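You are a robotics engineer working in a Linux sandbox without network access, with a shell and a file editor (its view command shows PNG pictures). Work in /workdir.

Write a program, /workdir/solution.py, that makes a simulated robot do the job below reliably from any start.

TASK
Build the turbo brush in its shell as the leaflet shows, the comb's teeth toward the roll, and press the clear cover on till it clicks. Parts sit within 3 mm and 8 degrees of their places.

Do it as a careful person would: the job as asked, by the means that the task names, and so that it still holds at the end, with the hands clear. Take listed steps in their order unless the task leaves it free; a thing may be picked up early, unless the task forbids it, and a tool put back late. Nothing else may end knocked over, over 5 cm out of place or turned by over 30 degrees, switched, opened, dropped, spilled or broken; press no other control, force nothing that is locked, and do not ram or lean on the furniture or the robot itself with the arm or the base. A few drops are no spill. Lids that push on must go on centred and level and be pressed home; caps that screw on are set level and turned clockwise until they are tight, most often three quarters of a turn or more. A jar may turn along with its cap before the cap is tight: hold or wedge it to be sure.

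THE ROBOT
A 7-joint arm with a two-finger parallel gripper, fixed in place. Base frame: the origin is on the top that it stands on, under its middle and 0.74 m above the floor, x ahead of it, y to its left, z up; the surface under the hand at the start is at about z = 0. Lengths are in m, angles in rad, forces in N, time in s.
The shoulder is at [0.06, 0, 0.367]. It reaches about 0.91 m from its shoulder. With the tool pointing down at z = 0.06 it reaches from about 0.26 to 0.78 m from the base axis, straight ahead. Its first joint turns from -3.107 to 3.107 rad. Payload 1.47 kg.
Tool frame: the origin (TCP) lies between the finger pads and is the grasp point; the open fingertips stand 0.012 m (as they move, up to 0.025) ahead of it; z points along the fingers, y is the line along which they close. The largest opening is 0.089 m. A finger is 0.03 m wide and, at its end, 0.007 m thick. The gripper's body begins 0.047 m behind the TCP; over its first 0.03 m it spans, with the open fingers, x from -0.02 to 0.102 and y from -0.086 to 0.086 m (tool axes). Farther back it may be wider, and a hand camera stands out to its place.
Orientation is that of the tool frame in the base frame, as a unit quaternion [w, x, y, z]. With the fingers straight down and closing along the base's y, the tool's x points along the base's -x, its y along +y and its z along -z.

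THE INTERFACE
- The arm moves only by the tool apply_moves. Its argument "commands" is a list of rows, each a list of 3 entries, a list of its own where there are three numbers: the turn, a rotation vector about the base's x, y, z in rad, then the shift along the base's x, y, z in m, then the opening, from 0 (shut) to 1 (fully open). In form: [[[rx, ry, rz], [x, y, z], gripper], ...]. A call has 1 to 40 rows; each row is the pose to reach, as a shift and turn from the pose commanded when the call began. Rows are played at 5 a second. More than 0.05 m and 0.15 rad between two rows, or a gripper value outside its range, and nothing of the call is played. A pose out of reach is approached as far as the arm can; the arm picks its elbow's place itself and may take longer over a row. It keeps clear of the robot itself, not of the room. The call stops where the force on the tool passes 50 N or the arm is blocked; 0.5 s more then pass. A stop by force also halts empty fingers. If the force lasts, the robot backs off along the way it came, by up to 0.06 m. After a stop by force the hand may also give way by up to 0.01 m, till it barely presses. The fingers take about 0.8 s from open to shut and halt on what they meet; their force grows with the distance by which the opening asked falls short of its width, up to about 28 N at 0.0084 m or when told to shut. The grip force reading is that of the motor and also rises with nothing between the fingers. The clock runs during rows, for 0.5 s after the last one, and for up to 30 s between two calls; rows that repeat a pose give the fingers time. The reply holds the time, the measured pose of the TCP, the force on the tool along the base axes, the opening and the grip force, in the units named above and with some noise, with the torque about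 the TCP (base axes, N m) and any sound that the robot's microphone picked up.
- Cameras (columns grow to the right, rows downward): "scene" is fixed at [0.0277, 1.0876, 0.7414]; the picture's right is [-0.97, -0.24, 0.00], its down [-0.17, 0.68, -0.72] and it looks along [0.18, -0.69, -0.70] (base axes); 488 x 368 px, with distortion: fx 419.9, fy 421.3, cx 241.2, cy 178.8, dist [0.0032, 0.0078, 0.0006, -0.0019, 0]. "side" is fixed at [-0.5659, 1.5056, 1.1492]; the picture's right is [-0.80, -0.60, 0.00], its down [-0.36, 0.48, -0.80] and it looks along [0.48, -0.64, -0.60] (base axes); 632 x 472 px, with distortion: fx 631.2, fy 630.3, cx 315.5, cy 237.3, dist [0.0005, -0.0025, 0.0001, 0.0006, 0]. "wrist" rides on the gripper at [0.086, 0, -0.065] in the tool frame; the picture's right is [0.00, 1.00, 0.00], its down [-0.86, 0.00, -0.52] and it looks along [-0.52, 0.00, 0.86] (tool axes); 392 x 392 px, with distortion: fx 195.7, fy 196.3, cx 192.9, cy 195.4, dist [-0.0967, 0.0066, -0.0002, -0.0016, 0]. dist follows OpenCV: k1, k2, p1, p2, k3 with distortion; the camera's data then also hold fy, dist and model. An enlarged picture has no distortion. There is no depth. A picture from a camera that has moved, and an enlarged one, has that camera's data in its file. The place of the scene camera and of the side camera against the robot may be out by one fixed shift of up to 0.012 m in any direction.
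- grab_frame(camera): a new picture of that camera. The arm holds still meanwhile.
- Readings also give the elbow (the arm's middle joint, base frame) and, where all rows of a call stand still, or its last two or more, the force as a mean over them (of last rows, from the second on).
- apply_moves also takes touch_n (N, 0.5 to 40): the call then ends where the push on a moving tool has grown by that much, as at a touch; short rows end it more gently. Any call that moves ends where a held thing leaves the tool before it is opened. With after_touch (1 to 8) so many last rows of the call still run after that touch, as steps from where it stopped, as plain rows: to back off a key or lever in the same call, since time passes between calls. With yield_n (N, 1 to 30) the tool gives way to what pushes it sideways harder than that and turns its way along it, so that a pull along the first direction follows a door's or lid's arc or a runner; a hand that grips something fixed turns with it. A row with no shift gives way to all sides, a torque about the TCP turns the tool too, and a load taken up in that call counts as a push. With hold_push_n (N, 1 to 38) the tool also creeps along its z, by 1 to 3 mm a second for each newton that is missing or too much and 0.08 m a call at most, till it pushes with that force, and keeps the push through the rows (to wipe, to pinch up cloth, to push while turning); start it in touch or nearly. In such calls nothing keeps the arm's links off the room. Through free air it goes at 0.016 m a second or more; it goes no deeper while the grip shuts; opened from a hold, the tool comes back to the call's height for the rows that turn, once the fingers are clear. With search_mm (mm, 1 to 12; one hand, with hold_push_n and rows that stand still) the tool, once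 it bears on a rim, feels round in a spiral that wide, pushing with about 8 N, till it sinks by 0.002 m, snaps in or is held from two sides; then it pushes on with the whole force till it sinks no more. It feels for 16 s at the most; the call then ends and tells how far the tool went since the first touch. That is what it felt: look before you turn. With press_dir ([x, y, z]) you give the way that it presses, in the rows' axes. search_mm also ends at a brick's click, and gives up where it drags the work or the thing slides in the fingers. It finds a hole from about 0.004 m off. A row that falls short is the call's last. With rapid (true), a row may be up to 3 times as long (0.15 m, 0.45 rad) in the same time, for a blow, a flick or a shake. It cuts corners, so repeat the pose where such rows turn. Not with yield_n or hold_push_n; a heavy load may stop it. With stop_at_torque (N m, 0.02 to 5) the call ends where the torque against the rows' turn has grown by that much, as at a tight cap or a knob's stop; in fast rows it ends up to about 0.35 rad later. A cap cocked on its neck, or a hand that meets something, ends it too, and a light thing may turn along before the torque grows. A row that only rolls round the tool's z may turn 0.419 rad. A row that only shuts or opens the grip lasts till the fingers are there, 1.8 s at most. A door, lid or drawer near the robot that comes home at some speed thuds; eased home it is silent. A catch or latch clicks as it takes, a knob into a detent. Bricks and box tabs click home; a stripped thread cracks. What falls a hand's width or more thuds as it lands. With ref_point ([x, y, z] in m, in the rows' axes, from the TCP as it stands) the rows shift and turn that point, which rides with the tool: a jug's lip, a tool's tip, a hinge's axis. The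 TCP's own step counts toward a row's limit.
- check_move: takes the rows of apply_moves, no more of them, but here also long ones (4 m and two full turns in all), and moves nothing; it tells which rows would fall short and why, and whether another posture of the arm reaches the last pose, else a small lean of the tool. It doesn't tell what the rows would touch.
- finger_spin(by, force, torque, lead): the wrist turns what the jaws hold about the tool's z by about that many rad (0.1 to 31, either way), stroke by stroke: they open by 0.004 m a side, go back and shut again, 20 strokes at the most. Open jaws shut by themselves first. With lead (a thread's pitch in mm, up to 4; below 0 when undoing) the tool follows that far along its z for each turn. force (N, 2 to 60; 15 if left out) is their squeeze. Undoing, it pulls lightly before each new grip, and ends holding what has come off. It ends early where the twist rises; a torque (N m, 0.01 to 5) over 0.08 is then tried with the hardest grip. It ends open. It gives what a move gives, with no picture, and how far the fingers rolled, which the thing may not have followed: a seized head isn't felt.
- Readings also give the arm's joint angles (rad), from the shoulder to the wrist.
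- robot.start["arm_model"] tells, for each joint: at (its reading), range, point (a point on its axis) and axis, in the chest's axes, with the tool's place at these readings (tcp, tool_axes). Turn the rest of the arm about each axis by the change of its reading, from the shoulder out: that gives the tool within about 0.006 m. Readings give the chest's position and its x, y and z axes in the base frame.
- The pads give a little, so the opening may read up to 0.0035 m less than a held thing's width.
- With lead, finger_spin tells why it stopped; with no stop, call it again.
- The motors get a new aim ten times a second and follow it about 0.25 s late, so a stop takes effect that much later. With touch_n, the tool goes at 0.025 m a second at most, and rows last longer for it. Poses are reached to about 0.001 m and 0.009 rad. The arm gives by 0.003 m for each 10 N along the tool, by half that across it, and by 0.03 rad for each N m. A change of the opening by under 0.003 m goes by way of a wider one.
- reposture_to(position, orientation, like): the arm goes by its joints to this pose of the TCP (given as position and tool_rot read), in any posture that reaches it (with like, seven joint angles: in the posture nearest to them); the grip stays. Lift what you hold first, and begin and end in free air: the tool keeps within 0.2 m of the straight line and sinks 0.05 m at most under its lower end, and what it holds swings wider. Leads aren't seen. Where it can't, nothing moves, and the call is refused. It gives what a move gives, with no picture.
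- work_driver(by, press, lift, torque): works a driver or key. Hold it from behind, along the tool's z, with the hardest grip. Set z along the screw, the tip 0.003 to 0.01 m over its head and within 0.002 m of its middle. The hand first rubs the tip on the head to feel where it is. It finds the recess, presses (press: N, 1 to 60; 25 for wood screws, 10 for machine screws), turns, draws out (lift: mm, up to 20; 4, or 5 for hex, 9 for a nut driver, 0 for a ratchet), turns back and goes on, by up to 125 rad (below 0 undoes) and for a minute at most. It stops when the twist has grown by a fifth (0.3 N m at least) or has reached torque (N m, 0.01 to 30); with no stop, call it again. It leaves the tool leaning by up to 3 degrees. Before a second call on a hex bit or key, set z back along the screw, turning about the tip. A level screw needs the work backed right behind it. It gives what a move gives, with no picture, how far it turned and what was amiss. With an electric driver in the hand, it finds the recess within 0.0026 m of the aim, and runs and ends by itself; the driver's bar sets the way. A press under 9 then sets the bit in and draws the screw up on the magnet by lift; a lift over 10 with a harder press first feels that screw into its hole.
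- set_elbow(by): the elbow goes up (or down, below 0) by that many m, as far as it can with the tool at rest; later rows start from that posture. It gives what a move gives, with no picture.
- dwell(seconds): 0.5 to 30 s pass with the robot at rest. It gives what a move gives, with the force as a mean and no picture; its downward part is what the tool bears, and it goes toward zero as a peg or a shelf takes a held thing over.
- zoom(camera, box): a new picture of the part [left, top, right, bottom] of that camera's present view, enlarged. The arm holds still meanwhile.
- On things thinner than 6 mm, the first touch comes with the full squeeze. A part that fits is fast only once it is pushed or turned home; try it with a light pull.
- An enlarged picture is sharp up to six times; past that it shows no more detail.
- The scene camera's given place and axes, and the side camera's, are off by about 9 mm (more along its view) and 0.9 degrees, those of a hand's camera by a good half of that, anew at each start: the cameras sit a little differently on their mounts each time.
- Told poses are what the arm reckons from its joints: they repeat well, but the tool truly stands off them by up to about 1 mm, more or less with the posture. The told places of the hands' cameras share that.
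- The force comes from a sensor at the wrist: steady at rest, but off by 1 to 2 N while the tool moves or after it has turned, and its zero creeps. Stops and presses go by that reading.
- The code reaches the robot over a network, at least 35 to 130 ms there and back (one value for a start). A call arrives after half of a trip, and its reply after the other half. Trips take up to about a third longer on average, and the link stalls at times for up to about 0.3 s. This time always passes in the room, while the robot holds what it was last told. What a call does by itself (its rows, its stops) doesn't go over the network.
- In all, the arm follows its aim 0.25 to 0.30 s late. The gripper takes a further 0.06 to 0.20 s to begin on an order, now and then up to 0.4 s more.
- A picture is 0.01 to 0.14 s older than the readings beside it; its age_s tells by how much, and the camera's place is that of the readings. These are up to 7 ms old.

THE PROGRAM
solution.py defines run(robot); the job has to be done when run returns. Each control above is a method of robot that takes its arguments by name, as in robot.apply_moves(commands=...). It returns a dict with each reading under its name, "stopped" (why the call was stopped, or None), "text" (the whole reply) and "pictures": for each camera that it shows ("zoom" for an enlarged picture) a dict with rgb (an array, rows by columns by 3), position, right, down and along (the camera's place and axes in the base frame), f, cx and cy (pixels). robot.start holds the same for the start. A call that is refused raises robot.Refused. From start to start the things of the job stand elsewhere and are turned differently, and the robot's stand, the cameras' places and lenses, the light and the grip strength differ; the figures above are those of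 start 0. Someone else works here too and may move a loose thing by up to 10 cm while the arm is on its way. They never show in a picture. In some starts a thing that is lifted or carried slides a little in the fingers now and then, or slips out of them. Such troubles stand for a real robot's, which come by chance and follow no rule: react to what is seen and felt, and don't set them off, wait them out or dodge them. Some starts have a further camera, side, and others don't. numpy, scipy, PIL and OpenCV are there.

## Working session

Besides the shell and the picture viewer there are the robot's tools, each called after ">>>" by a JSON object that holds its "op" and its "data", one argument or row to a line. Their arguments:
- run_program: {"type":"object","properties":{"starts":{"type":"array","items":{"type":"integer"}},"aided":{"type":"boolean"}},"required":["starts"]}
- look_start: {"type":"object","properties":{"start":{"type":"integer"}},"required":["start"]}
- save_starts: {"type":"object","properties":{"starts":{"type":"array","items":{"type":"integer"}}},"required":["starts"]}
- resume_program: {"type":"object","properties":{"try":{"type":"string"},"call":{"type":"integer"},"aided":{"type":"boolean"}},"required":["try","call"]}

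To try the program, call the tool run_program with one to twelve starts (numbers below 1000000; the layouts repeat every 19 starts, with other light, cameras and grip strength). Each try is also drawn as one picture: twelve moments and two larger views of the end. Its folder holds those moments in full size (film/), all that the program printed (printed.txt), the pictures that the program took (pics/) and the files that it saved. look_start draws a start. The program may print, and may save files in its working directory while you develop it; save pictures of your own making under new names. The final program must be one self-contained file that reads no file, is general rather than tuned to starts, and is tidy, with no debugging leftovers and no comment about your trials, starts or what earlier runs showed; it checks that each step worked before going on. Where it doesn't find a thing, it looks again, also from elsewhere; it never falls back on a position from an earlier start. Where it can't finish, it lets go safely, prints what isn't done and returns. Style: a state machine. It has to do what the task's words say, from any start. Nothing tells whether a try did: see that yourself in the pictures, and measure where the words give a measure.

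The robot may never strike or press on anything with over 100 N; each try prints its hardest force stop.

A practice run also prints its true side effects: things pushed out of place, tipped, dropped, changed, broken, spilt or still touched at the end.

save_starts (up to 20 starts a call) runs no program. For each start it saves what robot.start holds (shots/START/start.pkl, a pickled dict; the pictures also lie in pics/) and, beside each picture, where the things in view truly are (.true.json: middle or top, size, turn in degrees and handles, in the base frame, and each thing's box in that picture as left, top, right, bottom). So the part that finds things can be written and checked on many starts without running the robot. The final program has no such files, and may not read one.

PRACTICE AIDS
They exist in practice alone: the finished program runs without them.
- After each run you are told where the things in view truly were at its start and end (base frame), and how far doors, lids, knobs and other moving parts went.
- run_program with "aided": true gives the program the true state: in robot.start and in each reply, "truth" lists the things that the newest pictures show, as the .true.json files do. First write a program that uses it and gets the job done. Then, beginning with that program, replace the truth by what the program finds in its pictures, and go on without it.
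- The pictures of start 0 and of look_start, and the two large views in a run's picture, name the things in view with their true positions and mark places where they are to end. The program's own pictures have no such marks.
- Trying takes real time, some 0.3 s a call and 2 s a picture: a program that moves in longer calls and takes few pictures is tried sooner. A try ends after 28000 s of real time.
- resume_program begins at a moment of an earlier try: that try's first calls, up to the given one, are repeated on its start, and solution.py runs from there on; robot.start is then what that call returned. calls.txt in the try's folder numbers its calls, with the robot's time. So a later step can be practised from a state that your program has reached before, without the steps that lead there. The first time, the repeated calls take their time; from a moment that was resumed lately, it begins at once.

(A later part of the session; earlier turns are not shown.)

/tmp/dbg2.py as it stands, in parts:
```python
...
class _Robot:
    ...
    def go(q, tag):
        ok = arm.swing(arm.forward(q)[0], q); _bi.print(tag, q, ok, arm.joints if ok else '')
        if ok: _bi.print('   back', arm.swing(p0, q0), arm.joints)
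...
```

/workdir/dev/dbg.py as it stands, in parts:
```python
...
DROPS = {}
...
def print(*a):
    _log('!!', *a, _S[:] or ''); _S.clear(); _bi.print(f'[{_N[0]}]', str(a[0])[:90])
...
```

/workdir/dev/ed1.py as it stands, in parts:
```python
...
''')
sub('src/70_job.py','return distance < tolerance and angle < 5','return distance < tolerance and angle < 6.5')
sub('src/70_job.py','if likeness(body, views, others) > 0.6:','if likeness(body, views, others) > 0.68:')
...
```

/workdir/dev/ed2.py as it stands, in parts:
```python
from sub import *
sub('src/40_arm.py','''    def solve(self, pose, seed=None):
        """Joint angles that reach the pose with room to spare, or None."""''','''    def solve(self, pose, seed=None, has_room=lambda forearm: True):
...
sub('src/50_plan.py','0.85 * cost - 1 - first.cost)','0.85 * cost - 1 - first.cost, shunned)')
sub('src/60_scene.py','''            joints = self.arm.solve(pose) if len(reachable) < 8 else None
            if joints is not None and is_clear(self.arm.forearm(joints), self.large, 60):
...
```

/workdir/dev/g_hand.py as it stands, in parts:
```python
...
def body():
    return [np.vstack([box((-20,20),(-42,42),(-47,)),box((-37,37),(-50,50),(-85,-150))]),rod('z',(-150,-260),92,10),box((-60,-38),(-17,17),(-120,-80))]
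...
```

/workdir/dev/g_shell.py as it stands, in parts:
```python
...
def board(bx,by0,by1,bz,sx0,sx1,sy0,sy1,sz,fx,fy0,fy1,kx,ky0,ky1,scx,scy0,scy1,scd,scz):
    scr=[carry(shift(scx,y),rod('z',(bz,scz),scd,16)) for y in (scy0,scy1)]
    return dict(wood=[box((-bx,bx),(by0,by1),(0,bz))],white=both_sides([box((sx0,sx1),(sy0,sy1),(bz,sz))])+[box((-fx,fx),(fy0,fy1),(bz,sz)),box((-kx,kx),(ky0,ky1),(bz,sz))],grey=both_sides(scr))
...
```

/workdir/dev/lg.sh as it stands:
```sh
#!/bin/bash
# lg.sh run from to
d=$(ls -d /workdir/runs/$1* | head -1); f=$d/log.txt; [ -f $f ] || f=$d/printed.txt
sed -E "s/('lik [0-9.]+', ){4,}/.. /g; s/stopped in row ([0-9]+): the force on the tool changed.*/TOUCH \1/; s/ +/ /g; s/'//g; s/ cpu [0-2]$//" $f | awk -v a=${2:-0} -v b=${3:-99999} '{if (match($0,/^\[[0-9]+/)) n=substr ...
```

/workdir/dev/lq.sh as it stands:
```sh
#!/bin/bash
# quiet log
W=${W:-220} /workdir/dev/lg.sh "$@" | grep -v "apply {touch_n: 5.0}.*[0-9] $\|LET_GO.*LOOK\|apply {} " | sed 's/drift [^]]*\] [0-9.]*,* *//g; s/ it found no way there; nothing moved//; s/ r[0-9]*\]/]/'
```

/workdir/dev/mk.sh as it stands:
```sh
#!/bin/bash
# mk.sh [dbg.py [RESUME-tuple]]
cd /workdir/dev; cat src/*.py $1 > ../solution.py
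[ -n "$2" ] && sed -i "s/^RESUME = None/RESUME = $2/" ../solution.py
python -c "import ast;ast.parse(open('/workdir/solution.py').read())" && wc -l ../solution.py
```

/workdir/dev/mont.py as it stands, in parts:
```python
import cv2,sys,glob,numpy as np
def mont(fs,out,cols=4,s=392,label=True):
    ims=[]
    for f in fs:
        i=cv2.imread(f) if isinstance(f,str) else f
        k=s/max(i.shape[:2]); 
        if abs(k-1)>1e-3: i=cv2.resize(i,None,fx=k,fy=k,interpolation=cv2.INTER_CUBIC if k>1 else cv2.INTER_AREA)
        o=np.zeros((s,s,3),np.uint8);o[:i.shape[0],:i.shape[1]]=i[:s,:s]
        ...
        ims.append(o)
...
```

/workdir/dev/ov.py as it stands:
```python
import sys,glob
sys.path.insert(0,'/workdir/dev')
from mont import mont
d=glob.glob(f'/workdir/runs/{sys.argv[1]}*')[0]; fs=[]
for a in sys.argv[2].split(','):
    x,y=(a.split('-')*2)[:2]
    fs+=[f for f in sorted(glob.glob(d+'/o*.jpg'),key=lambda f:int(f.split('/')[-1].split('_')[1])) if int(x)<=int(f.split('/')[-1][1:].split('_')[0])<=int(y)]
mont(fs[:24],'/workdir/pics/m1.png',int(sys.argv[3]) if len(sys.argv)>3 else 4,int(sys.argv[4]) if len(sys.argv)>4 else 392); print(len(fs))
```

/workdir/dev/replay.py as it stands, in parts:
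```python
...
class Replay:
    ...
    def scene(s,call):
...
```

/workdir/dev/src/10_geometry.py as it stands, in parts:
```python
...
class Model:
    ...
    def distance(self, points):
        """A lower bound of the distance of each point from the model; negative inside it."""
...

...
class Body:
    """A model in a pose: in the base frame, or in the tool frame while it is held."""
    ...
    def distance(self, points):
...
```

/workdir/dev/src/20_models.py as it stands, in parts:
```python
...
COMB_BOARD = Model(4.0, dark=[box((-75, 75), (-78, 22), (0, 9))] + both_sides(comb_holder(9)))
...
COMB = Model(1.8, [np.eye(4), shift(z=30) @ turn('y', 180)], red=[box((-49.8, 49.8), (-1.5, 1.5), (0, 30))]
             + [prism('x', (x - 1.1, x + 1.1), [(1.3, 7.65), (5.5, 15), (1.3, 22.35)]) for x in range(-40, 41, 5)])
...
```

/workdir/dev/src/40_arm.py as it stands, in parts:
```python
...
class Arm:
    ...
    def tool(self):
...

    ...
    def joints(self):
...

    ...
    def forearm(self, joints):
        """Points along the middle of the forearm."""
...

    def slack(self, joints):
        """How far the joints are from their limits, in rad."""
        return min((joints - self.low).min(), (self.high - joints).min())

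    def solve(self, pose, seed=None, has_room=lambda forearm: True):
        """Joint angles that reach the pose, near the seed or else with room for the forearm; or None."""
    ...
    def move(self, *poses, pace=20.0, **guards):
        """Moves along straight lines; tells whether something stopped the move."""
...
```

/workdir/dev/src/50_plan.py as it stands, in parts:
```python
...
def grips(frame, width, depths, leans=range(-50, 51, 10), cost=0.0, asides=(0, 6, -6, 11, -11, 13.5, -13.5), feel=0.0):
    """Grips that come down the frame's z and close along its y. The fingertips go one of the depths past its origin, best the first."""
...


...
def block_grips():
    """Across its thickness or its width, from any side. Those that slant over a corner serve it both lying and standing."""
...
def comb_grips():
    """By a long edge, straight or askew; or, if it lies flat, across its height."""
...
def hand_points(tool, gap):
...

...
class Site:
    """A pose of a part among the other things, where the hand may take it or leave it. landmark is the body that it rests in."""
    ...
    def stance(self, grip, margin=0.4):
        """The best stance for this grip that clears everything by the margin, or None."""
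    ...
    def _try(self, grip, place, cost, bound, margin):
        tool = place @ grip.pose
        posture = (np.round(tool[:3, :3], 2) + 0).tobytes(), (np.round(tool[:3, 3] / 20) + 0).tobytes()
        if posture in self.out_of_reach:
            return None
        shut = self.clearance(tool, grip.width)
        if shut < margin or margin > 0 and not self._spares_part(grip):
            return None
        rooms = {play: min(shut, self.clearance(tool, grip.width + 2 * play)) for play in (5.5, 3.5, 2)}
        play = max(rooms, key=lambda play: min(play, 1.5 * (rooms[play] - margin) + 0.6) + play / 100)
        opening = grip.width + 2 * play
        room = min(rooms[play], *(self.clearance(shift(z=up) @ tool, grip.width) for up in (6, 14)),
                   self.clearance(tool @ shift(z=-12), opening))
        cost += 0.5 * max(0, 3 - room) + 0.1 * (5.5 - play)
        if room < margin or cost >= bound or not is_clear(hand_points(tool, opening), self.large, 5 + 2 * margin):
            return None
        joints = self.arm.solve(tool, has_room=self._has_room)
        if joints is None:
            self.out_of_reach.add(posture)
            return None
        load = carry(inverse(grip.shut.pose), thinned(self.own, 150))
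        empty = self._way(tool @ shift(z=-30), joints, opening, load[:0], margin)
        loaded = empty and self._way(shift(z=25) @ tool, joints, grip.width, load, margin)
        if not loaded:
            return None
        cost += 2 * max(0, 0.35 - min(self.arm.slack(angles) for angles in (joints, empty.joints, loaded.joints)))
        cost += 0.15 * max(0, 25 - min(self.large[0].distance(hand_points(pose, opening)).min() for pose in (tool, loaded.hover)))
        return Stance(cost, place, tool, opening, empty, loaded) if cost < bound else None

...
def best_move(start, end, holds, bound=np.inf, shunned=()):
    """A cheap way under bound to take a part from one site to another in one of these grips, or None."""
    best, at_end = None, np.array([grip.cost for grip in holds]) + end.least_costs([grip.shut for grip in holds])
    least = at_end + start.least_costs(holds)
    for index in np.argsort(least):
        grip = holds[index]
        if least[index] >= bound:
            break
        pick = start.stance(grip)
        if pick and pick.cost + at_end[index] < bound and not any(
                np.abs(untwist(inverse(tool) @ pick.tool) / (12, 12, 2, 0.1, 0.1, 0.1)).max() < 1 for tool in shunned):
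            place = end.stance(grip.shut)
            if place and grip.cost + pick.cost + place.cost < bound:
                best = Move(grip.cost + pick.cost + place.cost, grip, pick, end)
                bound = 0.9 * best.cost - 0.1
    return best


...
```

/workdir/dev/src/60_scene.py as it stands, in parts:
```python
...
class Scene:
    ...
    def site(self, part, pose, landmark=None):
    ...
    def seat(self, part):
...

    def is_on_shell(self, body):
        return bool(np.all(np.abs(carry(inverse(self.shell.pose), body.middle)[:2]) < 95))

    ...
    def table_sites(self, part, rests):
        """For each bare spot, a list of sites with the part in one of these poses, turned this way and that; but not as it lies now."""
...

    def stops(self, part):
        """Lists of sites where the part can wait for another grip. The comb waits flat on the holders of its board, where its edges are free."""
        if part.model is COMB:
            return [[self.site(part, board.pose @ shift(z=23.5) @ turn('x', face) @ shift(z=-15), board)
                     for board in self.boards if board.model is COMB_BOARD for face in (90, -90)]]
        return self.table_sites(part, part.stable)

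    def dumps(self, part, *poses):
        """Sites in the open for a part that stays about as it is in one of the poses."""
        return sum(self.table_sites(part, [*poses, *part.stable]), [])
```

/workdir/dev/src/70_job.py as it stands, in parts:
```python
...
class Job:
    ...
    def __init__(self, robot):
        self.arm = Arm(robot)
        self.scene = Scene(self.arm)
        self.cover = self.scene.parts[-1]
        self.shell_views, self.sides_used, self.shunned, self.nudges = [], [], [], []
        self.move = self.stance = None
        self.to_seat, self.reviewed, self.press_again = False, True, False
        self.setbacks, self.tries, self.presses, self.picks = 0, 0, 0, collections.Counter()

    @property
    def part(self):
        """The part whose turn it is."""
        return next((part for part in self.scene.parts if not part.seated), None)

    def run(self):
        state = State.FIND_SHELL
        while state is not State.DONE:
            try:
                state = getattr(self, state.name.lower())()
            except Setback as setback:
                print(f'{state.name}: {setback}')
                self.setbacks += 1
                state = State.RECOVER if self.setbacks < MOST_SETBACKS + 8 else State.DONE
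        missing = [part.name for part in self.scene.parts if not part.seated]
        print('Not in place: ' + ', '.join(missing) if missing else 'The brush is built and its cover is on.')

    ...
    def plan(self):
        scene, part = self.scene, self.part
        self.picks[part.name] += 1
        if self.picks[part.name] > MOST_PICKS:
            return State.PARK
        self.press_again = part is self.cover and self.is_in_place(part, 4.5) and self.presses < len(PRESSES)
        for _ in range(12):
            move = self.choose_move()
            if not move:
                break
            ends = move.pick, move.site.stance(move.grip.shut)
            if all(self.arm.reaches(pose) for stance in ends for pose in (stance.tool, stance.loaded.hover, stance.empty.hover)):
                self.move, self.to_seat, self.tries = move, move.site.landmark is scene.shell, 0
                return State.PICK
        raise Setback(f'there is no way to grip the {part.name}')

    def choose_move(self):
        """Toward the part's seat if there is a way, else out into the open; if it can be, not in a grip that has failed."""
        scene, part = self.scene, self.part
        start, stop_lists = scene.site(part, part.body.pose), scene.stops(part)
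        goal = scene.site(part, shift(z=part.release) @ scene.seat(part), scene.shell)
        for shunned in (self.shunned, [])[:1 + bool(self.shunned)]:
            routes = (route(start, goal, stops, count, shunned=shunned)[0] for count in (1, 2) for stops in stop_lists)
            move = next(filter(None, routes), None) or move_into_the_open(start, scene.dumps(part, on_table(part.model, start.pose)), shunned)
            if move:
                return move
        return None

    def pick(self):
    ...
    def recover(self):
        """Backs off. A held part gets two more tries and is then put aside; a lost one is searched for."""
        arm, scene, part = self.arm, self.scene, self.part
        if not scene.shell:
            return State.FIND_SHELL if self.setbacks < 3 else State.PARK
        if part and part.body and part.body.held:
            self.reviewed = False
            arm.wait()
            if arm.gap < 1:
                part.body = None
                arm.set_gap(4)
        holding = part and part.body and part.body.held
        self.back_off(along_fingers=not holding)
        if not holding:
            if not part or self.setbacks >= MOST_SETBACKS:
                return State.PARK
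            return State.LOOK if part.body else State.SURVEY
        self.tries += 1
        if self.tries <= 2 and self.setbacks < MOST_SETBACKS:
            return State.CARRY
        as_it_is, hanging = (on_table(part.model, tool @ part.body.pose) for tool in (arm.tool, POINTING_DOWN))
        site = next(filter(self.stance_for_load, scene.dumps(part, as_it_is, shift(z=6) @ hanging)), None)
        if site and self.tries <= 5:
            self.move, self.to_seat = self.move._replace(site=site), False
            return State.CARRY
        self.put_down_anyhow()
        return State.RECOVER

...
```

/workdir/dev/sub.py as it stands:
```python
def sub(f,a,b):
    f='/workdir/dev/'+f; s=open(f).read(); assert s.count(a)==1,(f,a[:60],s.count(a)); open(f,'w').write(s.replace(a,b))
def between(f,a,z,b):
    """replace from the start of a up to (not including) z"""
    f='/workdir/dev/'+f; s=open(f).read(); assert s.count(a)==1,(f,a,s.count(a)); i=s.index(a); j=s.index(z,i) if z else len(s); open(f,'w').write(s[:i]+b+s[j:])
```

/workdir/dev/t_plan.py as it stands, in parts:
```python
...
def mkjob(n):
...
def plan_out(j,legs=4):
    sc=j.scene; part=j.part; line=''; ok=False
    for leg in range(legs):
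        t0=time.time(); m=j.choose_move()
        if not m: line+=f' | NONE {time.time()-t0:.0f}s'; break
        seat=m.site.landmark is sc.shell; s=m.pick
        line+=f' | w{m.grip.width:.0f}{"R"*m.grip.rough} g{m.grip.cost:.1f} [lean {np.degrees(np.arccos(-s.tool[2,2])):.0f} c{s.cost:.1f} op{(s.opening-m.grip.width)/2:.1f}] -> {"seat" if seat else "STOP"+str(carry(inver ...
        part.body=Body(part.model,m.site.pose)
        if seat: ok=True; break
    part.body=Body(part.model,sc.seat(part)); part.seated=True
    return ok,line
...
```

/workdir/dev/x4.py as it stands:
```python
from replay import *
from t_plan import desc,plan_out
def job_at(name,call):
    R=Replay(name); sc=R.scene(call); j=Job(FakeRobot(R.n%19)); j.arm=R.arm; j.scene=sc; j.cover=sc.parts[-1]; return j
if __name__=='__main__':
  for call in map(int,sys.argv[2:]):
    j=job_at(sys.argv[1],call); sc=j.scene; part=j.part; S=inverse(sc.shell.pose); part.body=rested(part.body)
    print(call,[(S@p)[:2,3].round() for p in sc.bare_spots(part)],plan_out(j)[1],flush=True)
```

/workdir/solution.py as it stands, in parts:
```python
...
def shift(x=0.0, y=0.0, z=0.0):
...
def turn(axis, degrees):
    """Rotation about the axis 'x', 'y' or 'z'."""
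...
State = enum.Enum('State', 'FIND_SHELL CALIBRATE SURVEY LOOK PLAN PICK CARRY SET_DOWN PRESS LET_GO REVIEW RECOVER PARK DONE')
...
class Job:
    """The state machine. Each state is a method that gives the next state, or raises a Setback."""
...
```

```bash
cd /workdir/dev; export OMP_NUM_THREADS=1 OPENBLAS_NUM_THREADS=1; cat > ed4.py <<'EOF'
from sub import *
between('src/50_plan.py','def block_grips():','def comb_grips():','')
between('src/50_plan.py',"    across, flat, round_ =","    block_rests =","""    across, around, flat, round_ = turn('z', 90), range(-180, 180, 15), (5, 7, 4, 2.5), (7, 10, 5, 4, 2.5)
    block = [grip for closing, width, cost in ((across, 8, 0.0), (np.eye(4), 16, 0.3)) for height in (21.5, 17, 10, 4)
             for grip in grips(shift(z=height) @ closing, width, flat, around, cost)]
""")
EOF
python ed4.py; timeout 300 python x4.py 029_start3 207 2>&1 | cut -c1-400; timeout 250 python t_plan.py 5 1 | cut -c1-200;  ./mk.sh dbg.py "('027_start3',149,'PLAN')"; cat >> ../solution.py <<'EOF'
_look0 = Job.look
def _look1(self):
    if self.scene.parts[0].seated: return State.DONE
    return _look0(self)
Job.look = _look1
EOF
```

```text
207 [array([  30., -190.]), array([ -80., -200.]), array([-100.,  160.])]  | w16 g2.1 [lean 60 c3.7 op5.5] -> STOP[  30. -190.    0.] [lean 30 c0.6 op5.5] 4s | w8 g0.0 [lean 0 c0.0 op5.5] -> seat [lean 0 c0.3 op5.5] 0s
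== 5
  block1   r308 | w8 g0.7 [lean 30 c0.7 op5.5] -> seat [lean 30 c1.7 op5.5] 29s
  block2   r362 | w8 g0.0 [lean 1 c0.0 op5.5] -> seat [lean 0 c0.9 op5.5] 3s
  comb     r345 | w3 g1.3 [lean 10 c0.1 op5.5] -> seat [lean 10 c3.2 op5.5] 15s
  roll     r178 | w32 g1.0 [lean 26 c0.5 op5.5] -> seat [lean 40 c1.1 op5.5] 43s
  gear     r351 | w8 g0.3 [lean 2 c0.0 op5.5] -> seat [lean 20 c1.3 op3.5] 3s
  turbine  r251 | w43 g0.2 [lean 19 c0.2 op5.5] -> seat [lean 10 c0.4 op5.5] 3s
  neck     r444 | w35 g0.6 [lean 16 c0.2 op5.5] -> seat [lean 0 c0.4 op5.5] 3s
  cover    r476 | w14 g0.3 [lean 9 c0.1 op5.5] -> seat [lean 10 c0.5 op5.5] 1s
== 1
  block1   r253 | w8 g0.0 [lean 1 c1.3 op2.0] -> seat [lean 0 c0.3 op5.5] 13s
  block2   r446 | w16 g2.1 [lean 59 c3.2 op5.5] -> STOP[ -80. -210.    0.] [lean 30 c0.6 op5.5] 3s | w8 g0.0 [lean 0 c0.0 op5.5] -> seat [lean 0 c0.3 op5.5] 0s
  comb     r302 | w3 g0.0 [lean 0 c0.1 op5.5] -> seat [lean 0 c0.0 op5.5] 0s
  roll     r689 | w32 g0.0 [lean 9 c0.1 op5.5] -> seat [lean 40 c2.3 op2.0] 17s
  gear     r801 | w38 g2.7 [lean 41 c1.7 op2.0] -> seat [lean 22 c1.7 op3.5] 18s
  turbine  r721 | w43 g0.0 [lean 4 c0.0 op5.5] -> seat [lean 10 c0.1 op5.5] 0s
  neck     r674 | w35 g0.6 [lean 3 c0.0 op5.5] -> seat [lean 0 c0.2 op5.5] 1s
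  cover    r452 | w14 g0.0 [lean 1 c0.0 op5.5] -> seat [lean 0 c0.0 op5.5] 0s
1909 ../solution.py
```

>>> {"op": "resume_program", "data": {
  "try": "027_start3",
  "call": 149
}}

```text
start 3: the program ran to its end; ended at 306 s after 70 calls; force stops 0; side effects: none; picture: runs/030_start3/film.png
truly, at the start (base frame, m): red comb middle [0.737, 0.133, 0.024], turned 9.0 degrees; bearing block middle [0.742, 0.197, 0.013], turned -153.0 degrees; bearing block middle [0.541, 0.331, 0.013], turned -119.0 degrees; small brush roll middle [0.294, 0.195, 0.034], turned -2.0 degrees; green turbine middle [0.296, 0.275, 0.034], turned -2.0 degrees; orange gear middle [0.255, 0.366, 0.034], turned -2.0 degrees; hose neck middle [0.379, 0.312, 0.028], turned -179.0 degrees; clear turbo brush cover middle [0.819, 0.329, 0.029], turned -2.0 degrees; turbo brush shell middle [0.555, 0.208, 0.026], turned 0.0 degrees; axle board middle [0.298, 0.289, 0.019], turned -2.0 degrees; comb board middle [0.741, 0.104, 0.011], turned 9.0 degrees; turbo brush leaflet middle [0.555, 0.536, 0.133], turned 0.0 degrees
truly, at the end (base frame, m): red comb middle [0.737, 0.133, 0.024], turned 9.0 degrees; bearing block middle [0.488, 0.162, 0.026], turned 0.0 degrees; bearing block middle [0.541, 0.331, 0.013], turned -119.0 degrees; small brush roll middle [0.294, 0.195, 0.034], turned -2.0 degrees; green turbine middle [0.296, 0.275, 0.034], turned -2.0 degrees; orange gear middle [0.255, 0.366, 0.034], turned -2.0 degrees; hose neck middle [0.379, 0.312, 0.028], turned -179.0 degrees; clear turbo brush cover middle [0.819, 0.329, 0.029], turned -2.0 degrees; turbo brush shell middle [0.555, 0.208, 0.026], turned 0.0 degrees; axle board middle [0.298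, 0.289, 0.019], turned -2.0 degrees; comb board middle [0.741, 0.104, 0.011], turned 9.0 degrees; turbo brush leaflet middle [0.555, 0.536, 0.133], turned 0.0 degrees
[219] Not in place: second bearing block, comb, brush roll, gear, turbine, hose neck, cover
```

```bash
cd /workdir/dev; export OMP_NUM_THREADS=1 OPENBLAS_NUM_THREADS=1; cat > x5.py <<'EOF'
from t_plan import *
j=mkjob(5); sc=j.scene
for p in sc.parts[:2]: p.body=Body(p.model,sc.seat(p)); p.seated=True
p=j.part
hr=Site._has_room; seen=collections.Counter()
def h(s,f):
    seen[(f[:,2].min()>75, tuple(bool(b.distance(f).min()>45) for b in s.large), cdist(f,s.sparse).min()>80)]+=1
    if not hr(s,f) and sum(seen.values())<12: print(f[[0,-1]].round().tolist(),[b.distance(f).round() for b in s.large[:1]])
    return hr(s,f)
Site._has_room=h
t=time.time(); m=j.choose_move(); print(seen,time.time()-t)
st=m.site.stance(m.grip.shut); print(st.cost, st.tool.round(2), j.arm.solve(st.tool), st.loaded.joints, sc.large[0].distance(hand_points(st.tool,10)).min(), sc.large[0].distance(hand_points(st.loaded.hover,10)).min())
Site._has_room=lambda s,f: True
m=j.choose_move(); st=m.site.stance(m.grip.shut); print(m.cost,st.cost, st.tool.round(2), j.arm.solve(st.tool))
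EOF
timeout 400 python x5.py 2>&1 | cut -c1-600; uptime
```

```text
Counter({(np.True_, (True, True, True), np.True_): 954, (np.True_, (False, True, True), np.True_): 96}) 12.649950981140137
3.2466633962640836 [[   0.     -1.     -0.    188.25]
 [  -0.98   -0.      0.17 -140.97]
 [  -0.17    0.     -0.98   60.1 ]
 [   0.      0.      0.      1.  ]] [-0.76  0.07  0.01  3.04  0.69  0.2   0.14] [-0.9   0.15 -0.12  2.6  -2.94 -0.55 -2.77] 7.318539623903376 29.91175951449688
4.061970433766728 1.4390698912954467 [[   0.     -1.     -0.    188.25]
 [  -0.87   -0.      0.5  -143.24]
 [  -0.5     0.     -0.87   61.95]
 [   0.      0.      0.      1.  ]] [-1.05  0.21  0.02  2.8   0.43  0.64  0.12]
 15:04:24 up  9:01,  0 users,  load average: 0.41, 0.38, 0.45
```

```bash
cd /workdir/dev; export OMP_NUM_THREADS=1 OPENBLAS_NUM_THREADS=1; cat > x5.py <<'EOF'
from t_plan import *
j=mkjob(5); sc=j.scene
for p in sc.parts[:2]: p.body=Body(p.model,sc.seat(p)); p.seated=True
p=j.part
hr=Site._has_room
Site._has_room=lambda s,f: True
m=j.choose_move(); st=m.site.stance(m.grip.shut)
for site,t in ((m.site,st.tool),(sc.site(p,p.body.pose),m.pick.tool)):
    q=j.arm.solve(t); f=j.arm.forearm(q); print(q,hr(site,f),[b.distance(f).min().round() for b in sc.large])
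Site._has_room=hr
for site in sc.site(p,m.site.pose,sc.shell),sc.site(p,p.body.pose):
    s=site.stance(m.grip); print(s and (s.cost,j.arm.solve(s.tool,has_room=site._has_room)))
start,goal=sc.site(p,p.body.pose),sc.site(p,sc.seat(p),sc.shell)
b=best_move(start,goal,p.grips); print(b.cost,b.grip.cost,b.pick.cost,m.cost,m.grip.cost)
EOF
timeout 400 python x5.py 2>&1 | cut -c1-600; git diff --no-index --stat src_bak4 src | tail -8
```

```text
[-1.05  0.21  0.02  2.8   0.43  0.64  0.12] True [np.float64(81.0), np.float64(436.0), np.float64(393.0)]
[-1.54  0.55  0.    2.17  0.34  0.91  0.28] True [np.float64(145.0), np.float64(520.0), np.float64(316.0)]
(np.float64(1.4390698912954467), array([-1.05,  0.21,  0.02,  2.8 ,  0.43,  0.64,  0.12]))
(np.float64(0.5673827909919907), array([-1.54,  0.55,  0.  ,  2.17,  0.34,  0.91,  0.28]))
4.590798594067817 1.28 0.06413519780373345 4.061970433766728 2.05551775147929bash: git: command not found
```

```bash
cd /workdir/dev; export OMP_NUM_THREADS=1 OPENBLAS_NUM_THREADS=1; cat > ed5.py <<'EOF'
from sub import *
sub('src/50_plan.py','''        cost += 2 * max(0, 0.35 - min(self.arm.slack(angles) for angles in (joints, empty.joints, loaded.joints)))
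''','''        postures = joints, empty.joints, loaded.joints
        cost += 2 * max(0, 0.35 - min(map(self.arm.slack, postures))) + 0.4 * max(0, np.ptp(postures, axis=0).max() - 0.7)
''')
sub('src/40_arm.py','''        """How far the joints are from their limits, in rad."""
        return min((joints - self.low).min(), (self.high - joints).min())''','''        """How far the joints are from their limits and from a straight wrist, in rad."""
        return min((joints - self.low).min(), (self.high - joints).min(), abs(joints[5]) + 0.15)''')
sub('src/50_plan.py','bound = 0.9 * best.cost - 0.1','bound = 0.94 * best.cost - 0.1')
EOF
python ed5.py; cp /tmp/p_old_a.txt /tmp/p_ref_a.txt; cp /tmp/p_old_b.txt /tmp/p_ref_b.txt; (python t_plan.py 0 1 2 3 4 5 6 7 8 9 > /tmp/p_new_a.txt &  python t_plan.py 10 11 12 13 14 15 16 17 18 > /tmp/p_new_b.txt; wait) ; cat > cmp.py <<'EOF'
import re,sys
def load(t):
    d={}
    for x in 'ab':
        for l in open(f'/tmp/p_{t}_{x}.txt'):
            if l.startswith('=='): n=int(l.split()[1])
            else: d[n,l.split()[0]]=l.strip()
    return d
o,n=load('ref'),load('new'); cost=lambda l:sum(map(float,re.findall(r'[ \[][gc](\d+\.\d)',l)))
for k in n:
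    if abs(cost(o[k])-cost(n[k]))>0.6 or 'NONE' in n[k] or o[k].count('STOP')!=n[k].count('STOP'): print(k[0],o[k][:150],'\n  ',n[k][:150])
print(len(n),max(int(x) for l in n.values() for x in re.findall(r'(\d+)s',l)),sum(int(x) for l in n.values() for x in re.findall(r'(\d+)s',l))/19)
EOF
python cmp.py
```

```text
152 70 56.8421052631579
```

```bash
cd /workdir/dev; export OMP_NUM_THREADS=1 OPENBLAS_NUM_THREADS=1; cat > ed6.py <<'EOF'
from sub import *
between('src/60_scene.py','    def stops(','    def dumps(','''    def stops(self, part):
        """Lists of sites where the part can wait for another grip. The comb waits flat with its
        edges free: on the holders of its board, or on the forks of the turbine."""
        if part.model is not COMB:
            return self.table_sites(part, part.stable)
        props = [(board, shift(z=23.5)) for board in self.boards if board.model is COMB_BOARD] + [(self.shell, shift(-11.4, 11, 43.5))]
        return [[self.site(part, prop.pose @ top @ turn('x', face) @ shift(z=-15), prop) for prop, top in props for face in (90, -90)]]

''')
sub('src/70_job.py',"self.move, self.to_seat, self.tries = move, move.site.landmark is scene.shell, 0","self.move, self.tries = move, 0")
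sub('src/70_job.py',"self.move, self.to_seat = self.move._replace(site=site), False","self.move = self.move._replace(site=site)")
sub('src/70_job.py',"self.to_seat, self.reviewed, self.press_again = False, True, False","self.reviewed, self.press_again = True, False")
sub('src/70_job.py','''    def run(self):
''','''    @property
    def to_seat(self):
        """Whether the present move ends in the part's seat, rather than at a stop on the way."""
        return np.allclose(self.move.site.pose, self.scene.goal(self.part))

    def run(self):
''')
sub('src/70_job.py',"goal = scene.site(part, shift(z=part.release) @ scene.seat(part), scene.shell)","goal = scene.site(part, scene.goal(part), scene.shell)")
sub('src/60_scene.py','''    def is_on_shell(''','''    def goal(self, part):
        """The pose in which the part is let go."""
        return shift(z=part.release) @ self.seat(part)

    def is_on_shell(''')
sub('t_plan.py','seat=m.site.landmark is sc.shell','j.move=m; seat=j.to_seat')
EOF
python ed6.py; (timeout 560 python x3.py 1 0 1 2 3 4 5 6 7 8 9 > /tmp/c_a.txt 2>&1 &  timeout 560 python x3.py 2 10 11 12 13 14 15 16 17 18 > /tmp/c_b.txt 2>&1; wait); cat /tmp/c_?.txt | sed -E 's/ op[0-9.]+//g; s/ +/ /g; s/lean //g' | cut -c1-210
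```

```text
0 0 [277. 54. 4.] r333 | w34R g4.7 [0 c1.1] -> STOP[ 107. -197. 2.] [0 c0.6] 4s | w30 g2.6 [0 c1.2] -> STOP[-11. 26. 44.] [0 c0.0] 1s | w7 g3.7 [62 c2.8] -> seat [0 c0.3] 0s
0 1 [-136. -198. 3.] r630 | w30 g3.1 [0 c1.1] -> STOP[-11. -4. 44.] [15 c0.1] 1s | w7 g3.0 [62 c2.4] -> seat [0 c0.0] 0s
1 0 [132. 92. 4.] r444 | w30 g2.6 [0 c1.2] -> STOP[-11. 26. 44.] [0 c0.0] 1s | w7 g3.7 [62 c2.8] -> seat [0 c0.2] 0s
1 1 [ 278. -147. 3.] r187 | w30 g4.2 [15 c1.9] -> STOP[-11. -4. 44.] [21 c0.3] 1s | w7 g3.0 [62 c2.4] -> seat [0 c0.0] 0s
2 0 [ 119. -155. 4.] r585 | w30 g2.6 [0 c1.1] -> STOP[-11. 26. 43.] [0 c0.0] 1s | w7 g3.7 [62 c2.8] -> seat [0 c0.0] 0s
2 1 [156. 9. 3.] r658 | w30 g3.1 [0 c1.2] -> STOP[-11. -4. 43.] [15 c0.1] 1s | w7 g3.0 [62 c2.4] -> seat [0 c0.3] 0s
3 0 [279. -59. 3.] r789 | w41R g3.4 [40 c2.1] -> STOP[ 3. -223. 2.] [40 c2.2] 2s | w30 g2.6 [0 c1.2] -> STOP[180. -61. 23.] [0 c0.0] 1s | w7 g4.2 [62 c3.6] -> seat [10 c0.1] 1s
3 1 [-223. -122. 3.] r285 | w30 g3.1 [0 c1.5] -> STOP[-11. -4. 43.] [15 c0.1] 1s | w7 g3.0 [62 c2.4] -> seat [0 c0.3] 0s
4 0 [-255. 137. 3.] r793 | w30 g5.2 [30 c1.8] -> STOP[-11. 26. 43.] [30 c0.6] 1s | w7 g3.7 [62 c2.8] -> seat [0 c0.0] 0s
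4 1 [ 42. -145. 3.] r407 | w30 g3.1 [0 c1.1] -> STOP[-11. -4. 43.] [15 c0.1] 1s | w7 g3.0 [62 c2.4] -> seat [0 c0.0] 0s
5 0 [-286. -177. 3.] r181 | NONE 2s
5 1 [-261. -182. 3.] r156 | NONE 3s
6 0 [-272. -176. 4.] r168 | NONE 2s
6 1 [-182. -115. 3.] r113 | NONE 3s
7 0 [ 200. -182. 3.] r248 | w30 g2.6 [0 c1.6] -> STOP[-11. 26. 43.] [0 c0.0] 1s | w7 g3.7 [62 c2.8] -> seat [0 c0.0] 0s
7 1 [ -43. -157. 3.] r489 | w30 g3.1 [0 c1.1] -> STOP[-11. -4. 43.] [15 c0.1] 1s | w7 g3.0 [62 c2.4] -> seat [0 c0.0] 0s
8 0 [-245. -127. 4.] r693 | w30 g2.6 [0 c1.0] -> STOP[-11. 26. 44.] [0 c0.0] 1s | w7 g3.7 [62 c2.8] -> seat [0 c0.0] 0s
8 1 [-205. -103. 3.] r659 | w30 g3.5 [0 c0.5] -> STOP[-11. -4. 44.] [15 c0.1] 1s | w7 g3.0 [62 c2.4] -> seat [0 c0.0] 0s
9 0 [ 32. 124. 3.] r581 | w30 g2.6 [0 c1.4] -> STOP[-11. 26. 43.] [0 c0.0] 1s | w7 g3.7 [62 c2.8] -> seat [0 c0.0] 0s
9 1 [-127. 137. 3.] r469 | w30 g3.1 [0 c1.6] -> STOP[-11. -4. 43.] [15 c0.1] 1s | w7 g3.0 [62 c2.4] -> seat [0 c0.3] 0s
10 0 [ 116. -162. 4.] r242 | w30 g2.6 [0 c1.5] -> STOP[-11. 26. 44.] [0 c0.0] 2s | w7 g3.7 [62 c2.8] -> seat [0 c0.0] 0s
10 1 [ 196. -161. 3.] r165 | w30 g5.3 [15 c2.3] -> STOP[-11. -4. 44.] [21 c0.4] 3s | w7 g3.0 [62 c2.4] -> seat [0 c0.0] 0s
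11 0 [289. -44. 4.] r743 | NONE 3s
11 1 [ 14. -198. 3.] r461 | w30 g3.1 [0 c1.1] -> STOP[ 211. -107. 23.] [15 c0.2] 1s | w7 g3.0 [62 c3.5] -> seat [0 c0.5] 0s
12 0 [ 277. -179. 4.] r482 | w30 g2.6 [0 c1.2] -> STOP[-11. 26. 44.] [0 c0.2] 1s | w7 g3.7 [62 c3.5] -> seat [0 c0.4] 0s
/workdir/dev/t_plan.py:17: RuntimeWarning: invalid value encountered in arccos
 line+=f' | w{m.grip.width:.0f}{"R"*m.grip.rough} g{m.grip.cost:.1f} [{np.degrees(np.arccos(-s.tool[2,2])):.0f} c{s.cost:.1f} op{(s.opening-m.grip.width)/2:.1f}] -> {"seat" if seat else "STOP"+str(carry(inverse
/workdir/dev/t_plan.py:4: RuntimeWarning: invalid value encountered in arccos
 s=site.stance(g); return f'{np.degrees(np.arccos(-s.tool[2,2])):.0f} c{s.cost:.1f} op{(s.opening-g.width)/2:.1f}'
12 1 [-56. 141. 3.] r371 | w31R g3.7 [nan c0.0] -> STOP[ 282. -195. 2.] [nan c0.0] 3s | w30R g3.6 [nan c0.0] -> STOP[ 292. -201. 2.] [nan c0.0] 2s | w44R g3.5 [nan c0.0] -> STOP[ 295. -213. 2.] [nan c0.0] 3s | 
13 0 [-177. -110. 4.] r306 | w30 g2.6 [0 c1.4] -> STOP[-11. 26. 44.] [0 c0.0] 1s | w7 g3.7 [62 c2.8] -> seat [0 c0.0] 0s
13 1 [ 284. -106. 3.] r744 | NONE 2s
14 0 [ 271. -146. 4.] r107 | w30R g6.1 [40 c2.3] -> STOP[ 5. -209. 2.] [40 c2.1] 2s | w30 g2.6 [0 c1.3] -> STOP[-11. 26. 44.] [0 c0.0] 2s | w7 g3.7 [62 c2.8] -> seat [0 c0.0] 0s
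14 1 [137. 118. 3.] r397 | w40R g3.6 [nan c0.0] -> STOP[ -12. -195. 1.] [nan c0.1] 2s | w30 g3.1 [0 c1.3] -> STOP[-11. -4. 44.] [15 c0.1] 1s | w7 g3.0 [62 c2.4] -> seat [0 c0.0] 0s
15 0 [293. 137. 4.] r600 | w30 g2.6 [0 c1.6] -> STOP[-11. 26. 44.] [0 c0.2] 1s | w7 g3.7 [62 c3.4] -> seat [0 c0.4] 0s
15 1 [130. -41. 3.] r369 | w30 g3.1 [0 c1.7] -> STOP[-11. -4. 43.] [15 c0.1] 2s | w7 g3.7 [62 c3.4] -> seat [0 c0.7] 1s
16 0 [ 77. -196. 4.] r375 | w30 g2.6 [0 c1.2] -> STOP[-11. 26. 44.] [0 c0.0] 1s | w7 g3.7 [62 c2.8] -> seat [0 c0.2] 0s
16 1 [-153. 121. 3.] r692 | w30 g3.5 [0 c1.1] -> STOP[-11. -4. 44.] [15 c0.1] 1s | w7 g3.0 [62 c2.4] -> seat [0 c0.0] 0s
17 0 [ 113. -164. 3.] r221 | w30 g3.6 [0 c0.9] -> STOP[146. 136. 2.] [0 c0.5] 5s | w30 g3.0 [0 c0.5] -> STOP[153. 158. 2.] [0 c0.5] 5s | w30 g3.0 [0 c0.5] -> STOP[130. 161. 2.] [0 c0.5] 5s | w30 g3.0 [0 c0.5] -
17 1 [-285. -183. 3.] r181 | NONE 2s
18 0 [-144. -192. 4.] r313 | w30 g2.6 [0 c1.5] -> STOP[-11. 26. 44.] [0 c0.0] 1s | w7 g3.7 [62 c2.8] -> seat [0 c0.0] 0s
18 1 [ 87. -191. 3.] r538 | w30 g3.1 [0 c1.1] -> STOP[-11. -4. 44.] [15 c0.1] 1s | w7 g3.0 [62 c2.4] -> seat [0 c0.0] 0s
```

```bash
cd /workdir/dev; for s in 5 6 8 9 11 12 13 15 16 17; do echo -n "$s first refusal: $(grep -m1 refused ../runs/027_start$s/log.txt | cut -d' ' -f1) : "; grep "LOOK.*-> PLAN" ../runs/027_start$s/log.txt | awk '{printf "%s:%s ", substr($1,2), substr($5,1,4)}'; echo; done
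cat > mkd.sh <<'EOF'
#!/bin/bash
# mkd.sh run call "DROPS dict" n_seated_to_stop
cd /workdir/dev; ./mk.sh dbg.py "('$1',$2,'${5:-PLAN}')"; cat >> ../solution.py <<EOT
DROPS.update($3)
_look0 = Job.look
def _look1(self):
    if sum(p.seated for p in self.scene.parts) >= $4: return State.DONE
    return _look0(self)
Job.look = _look1
EOT
EOF
chmod +x mkd.sh
```

```text
5 first refusal:  : 68:eari 110:eari 150:comb 194:brus 237:gear 279:turb 321:hose 372:cove 
6 first refusal:  : 68:eari 110:eari 150:comb 225:brus 274:gear 316:turb 356:hose 407:cove 
8 first refusal:  : 64:eari 104:eari 144:comb 166:comb 209:brus 249:gear 280:gear 320:turb 360:hose 425:hose 474:cove 
9 first refusal:  : 64:eari 104:eari 144:comb 187:brus 227:gear 267:turb 309:hose 358:cove 
11 first refusal: [124 : 66:eari 106:eari 195:comb 238:brus 278:gear 318:turb 358:hose 407:cove 
12 first refusal: [376 : 66:eari 108:eari 139:eari 226:comb 269:brus 309:gear 356:turb 448:hose 497:cove 
13 first refusal:  : 66:eari 123:eari 163:eari 203:comb 261:comb 281:comb 301:comb 321:comb 375:brus 415:gear 455:turb 495:hose 544:cove 
15 first refusal:  : 68:eari 110:eari 150:comb 193:brus 235:gear 275:turb 317:hose 366:cove 
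16 first refusal:  : 64:eari 104:eari 144:comb 187:brus 227:gear 247:gear 278:gear 318:turb 358:hose 407:cove 
17 first refusal:  : 67:eari 109:eari 149:comb 196:brus 238:gear 285:turb 354:turb 396:hose 447:cove 
```

```bash
cd /workdir/dev; W=190 ./lq.sh 027_start13 203 345 | grep -v "apply\|RECOVER" | head -24; ./mkd.sh 027_start9 144 "{'comb':(30,-110,-15)}" 3
```

```text
[203 t256] LOOK comb [187.99 -93.9 9.53 0.3 -0.08 -8.09] off seat [189.9 8.1] [loc 0.85] -> PLAN
[209 t256] PLAN comb cost 0.0 w 3.0 seat True grip [-0. 0. 47.29] lean 0 0 to [ -0. -69. 13.] -> PICK
[218 t273] PICK comb gap 2.9 [edge 0.83, edge 0.83] -> CARRY
[221 t276] !! CARRY: the comb has slipped out [hand 0.75 [-0.1 0.7 -0.2 0.2 0.2 0. ], gap 0.0]
[223 t277] repos {} [ 0.09 -68.47 132.6 ] F [-0. -0. 0.2] T [-0. -0. 0.01] 0.0 the held thing left the tool; the commanded pose is now the measured o 
[223 t278] !! SURVEY: the arm was stopped on its way (the held thing left the tool; the commanded pose is now the measured one) [gap 0.0]
[255 t297] SURVEY comb comb [ 82. -86. 24.] roll [-237. -26. 34.] gear [-300. 138. 34.] rbine [-247. 53. 34.] neck [-89. 132. 19.] cover [233. 104. -1.] boards [array([187., -94.]), arr
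[261 t329] LOOK comb [ 81.75 -86.07 24.41 -59.96 -11.99 20.4 ] off seat [76.6 64.5] [loc 0.88] -> PLAN cpu 3
[267 t329] PLAN comb cost 4.4 w 3.0 seat True grip [32. 0. 47.29] lean 61 0 to [ -0. -69. 13.] -> PICK
[273 t341] !! PICK: the hand fell short (TOUCH 7
[281 t353] LOOK comb [ 81.39 -86.23 24.07 -60.4 -11.72 20.25] off seat [76.3 64.8] [loc 0.76] -> PLAN cpu 3
[287 t353] PLAN comb cost 4.5 w 3.0 seat True grip [32. 0. 47.29] lean 61 0 to [ -0. -69. 13.] -> PICK
[293 t366] !! PICK: the hand fell short (TOUCH 7
[301 t378] LOOK comb [ 81.52 -86.31 24.07 -60.24 -11.91 20.16] off seat [76.4 64.6] [loc 0.84] -> PLAN
[307 t378] PLAN comb cost 4.9 w 3.0 seat True grip [28.43 0. 46.97] lean 62 10 to [ -0. -69. 13.] -> PICK
[313 t391] !! PICK: the hand fell short (TOUCH 5
[321 t403] LOOK comb [ 81.19 -86.46 24.09 -60.35 -11.75 19.99] off seat [76.2 64.6] [loc 0.77] -> PLAN cpu 4
[327 t403] PLAN comb cost 4.9 w 3.0 seat True grip [35.57 0. 46.97] lean 62 10 to [ -0. -69. 13.] -> PICK
[336 t422] PICK comb gap 2.9 [edge 0.71, edge 0.71] -> CARRY
[342 t430] CARRY comb [hand 0.70 [-0. 0.3 -0.2 0.8 -1.1 0.3]] -> SET_DOWN
1920 ../solution.py
```

>>> {"op": "resume_program", "data": {
  "try": "027_start9",
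  "call": 144,
  "aided": true
}}

```text
start 9: the program ran to its end; ended at 323 s after 113 calls; force stops 0; side effects: none; picture: runs/031_start9/film.png
truly, at the start (base frame, m): red comb middle [0.716, 0.236, 0.024], turned 5.0 degrees; bearing block middle [0.376, 0.292, 0.013], turned 2.0 degrees; bearing block middle [0.421, 0.377, 0.013], turned 24.0 degrees; small brush roll middle [0.255, 0.145, 0.034], turned -3.0 degrees; green turbine middle [0.258, 0.225, 0.034], turned -3.0 degrees; orange gear middle [0.219, 0.317, 0.034], turned -3.0 degrees; hose neck middle [0.244, 0.431, 0.019], turned 50.0 degrees; clear turbo brush cover middle [0.801, 0.384, 0.029], turned -92.0 degrees; turbo brush shell middle [0.505, 0.208, 0.026], turned 0.0 degrees; axle board middle [0.26, 0.239, 0.019], turned -3.0 degrees
truly, at the end (base frame, m): red comb middle [0.506, 0.14, 0.028], turned 0.0 degrees; bearing block middle [0.437, 0.162, 0.026], turned 0.0 degrees; bearing block middle [0.574, 0.162, 0.026], turned -180.0 degrees; small brush roll middle [0.255, 0.145, 0.034], turned -3.0 degrees; green turbine middle [0.258, 0.225, 0.034], turned -3.0 degrees; orange gear middle [0.219, 0.317, 0.034], turned -3.0 degrees; hose neck middle [0.244, 0.431, 0.019], turned 50.0 degrees; clear turbo brush cover middle [0.801, 0.384, 0.029], turned -92.0 degrees; turbo brush shell middle [0.505, 0.208, 0.026], turned 0.0 degrees; comb board middle [0.718, 0.206, 0.011], turned 5.0 degrees; axle board middle [0.26, 0.239, 0.019], turned -3.0 degrees; turbo brush leaflet middle [0.505, 0.535, 0.133], turned 0.0 degrees
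[170] SET_DOWN: the comb has slipped out
[257] Not in place: brush roll, gear, turbine, hose neck, cover
```

```bash
cd /workdir/dev; W=230 ./lq.sh 031_start9 | head -50; python ov.py 031 0-999 6 260
```

```text
[152 t185] PLAN comb cost 0.0 w 3.0 seat True grip [-0. 0. 47.29] lean 0 0 to [ -0. -69. 13.] -> PICK
[161 t201] PICK comb gap 2.9 [edge 0.86, edge 0.86] -> CARRY
[165 t207] CARRY comb [hand 0.77 [ 0.1 0.4 0.2 0.4 0. -0.1]] -> SET_DOWN
[165 t207] practice drop (30, -110, -15)
[170 t213] !! SET_DOWN: the comb has slipped out [hand 0.44 [0. 0. 0. 0. 0. 0.], gap 0.0 q [ 0.12 0.41 -0.05 2.22 0.04 0.51 0.04]]
[173 t216] RECOVER comb -> SURVEY
[205 t232] SURVEY comb comb [ 30. -179. 1.] roll [-250. -63. 34.] gear [-286. 110. 33.] rbine [-247. 17. 33.] neck [-261. 225. 16.] cover [297. 177. -1.] boards [array([211., 26.]), array([-245., 31.])] [sea 0.73, sea 0.74, s
[205 t232] LOOK comb [ 29.84 -179.24 0.55 -0.21 0.02 -0.11] off seat [114.8 0.2] -> REVIEW
[214 t270] REVIEW comb [0.7 0.6]+ [1. 1.1]+ [114.8 0.2]- [250.3 3.1]- [261.8 2.5]- [230.7 3.3]- [303. 50.2]- [lik 0.83, lik 0.78] -> 
[220 t278] LOOK comb [ 29.37 -179.21 -0.01 0.1 -0.04 0.01] off seat [114.8 0.1] [loc 0.84] -> PLAN
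[226 t278] PLAN comb cost 0.0 w 3.0 seat True grip [-0. 0. 47.29] lean 0 0 to [ -0. -69. 13.] -> PICK
[235 t295] PICK comb gap 2.9 [edge 0.84, edge 0.84] -> CARRY
[239 t300] CARRY comb [hand 0.77 [ 0. 0.4 0.4 0.3 0.1 -0.1]] -> SET_DOWN
[243 t303] apply {touch_n: 3} [ 2.88 -69.01 72.55] F [-0. -0.2 -0. ] T [ 0.02 -0.01 -0. ] 2.9 
[244 t305] apply {touch_n: 2} [ 5.28 -69.11 72.25] F [-1.3 0.2 -0.4] T [-0.01 0.03 0. ] 2.9 TOUCH 8
[245 t307] apply {touch_n: 3} [ 0.27 -69.31 67.45] F [ 0.3 0.1 -0.2] T [-0.02 0.05 0. ] 2.9 
[246 t309] apply {touch_n: 3} [ 0.57 -69.01 60.45] F [-0.2 -0.2 1. ] T [ 0.03 0.03 -0. ] 2.9 TOUCH 5
[248 t312] SET_DOWN comb [hand 0.78 [ 0. 0.1 -0.1 -0. 0.1 -0. ], hand 0.79 [ 0. 0. -0.1 -0.1 -0.2 0. ]] -> LET_GO
[257 t323] LOOK comb [ 0.5 -69.59 13.05 -0.45 -0.05 -0.04] off seat [0.7 0.5] [loc 0.86] -> LOOK
[257 t323] !! Not in place: brush roll, gear, turbine, hose neck, cover 
23
```

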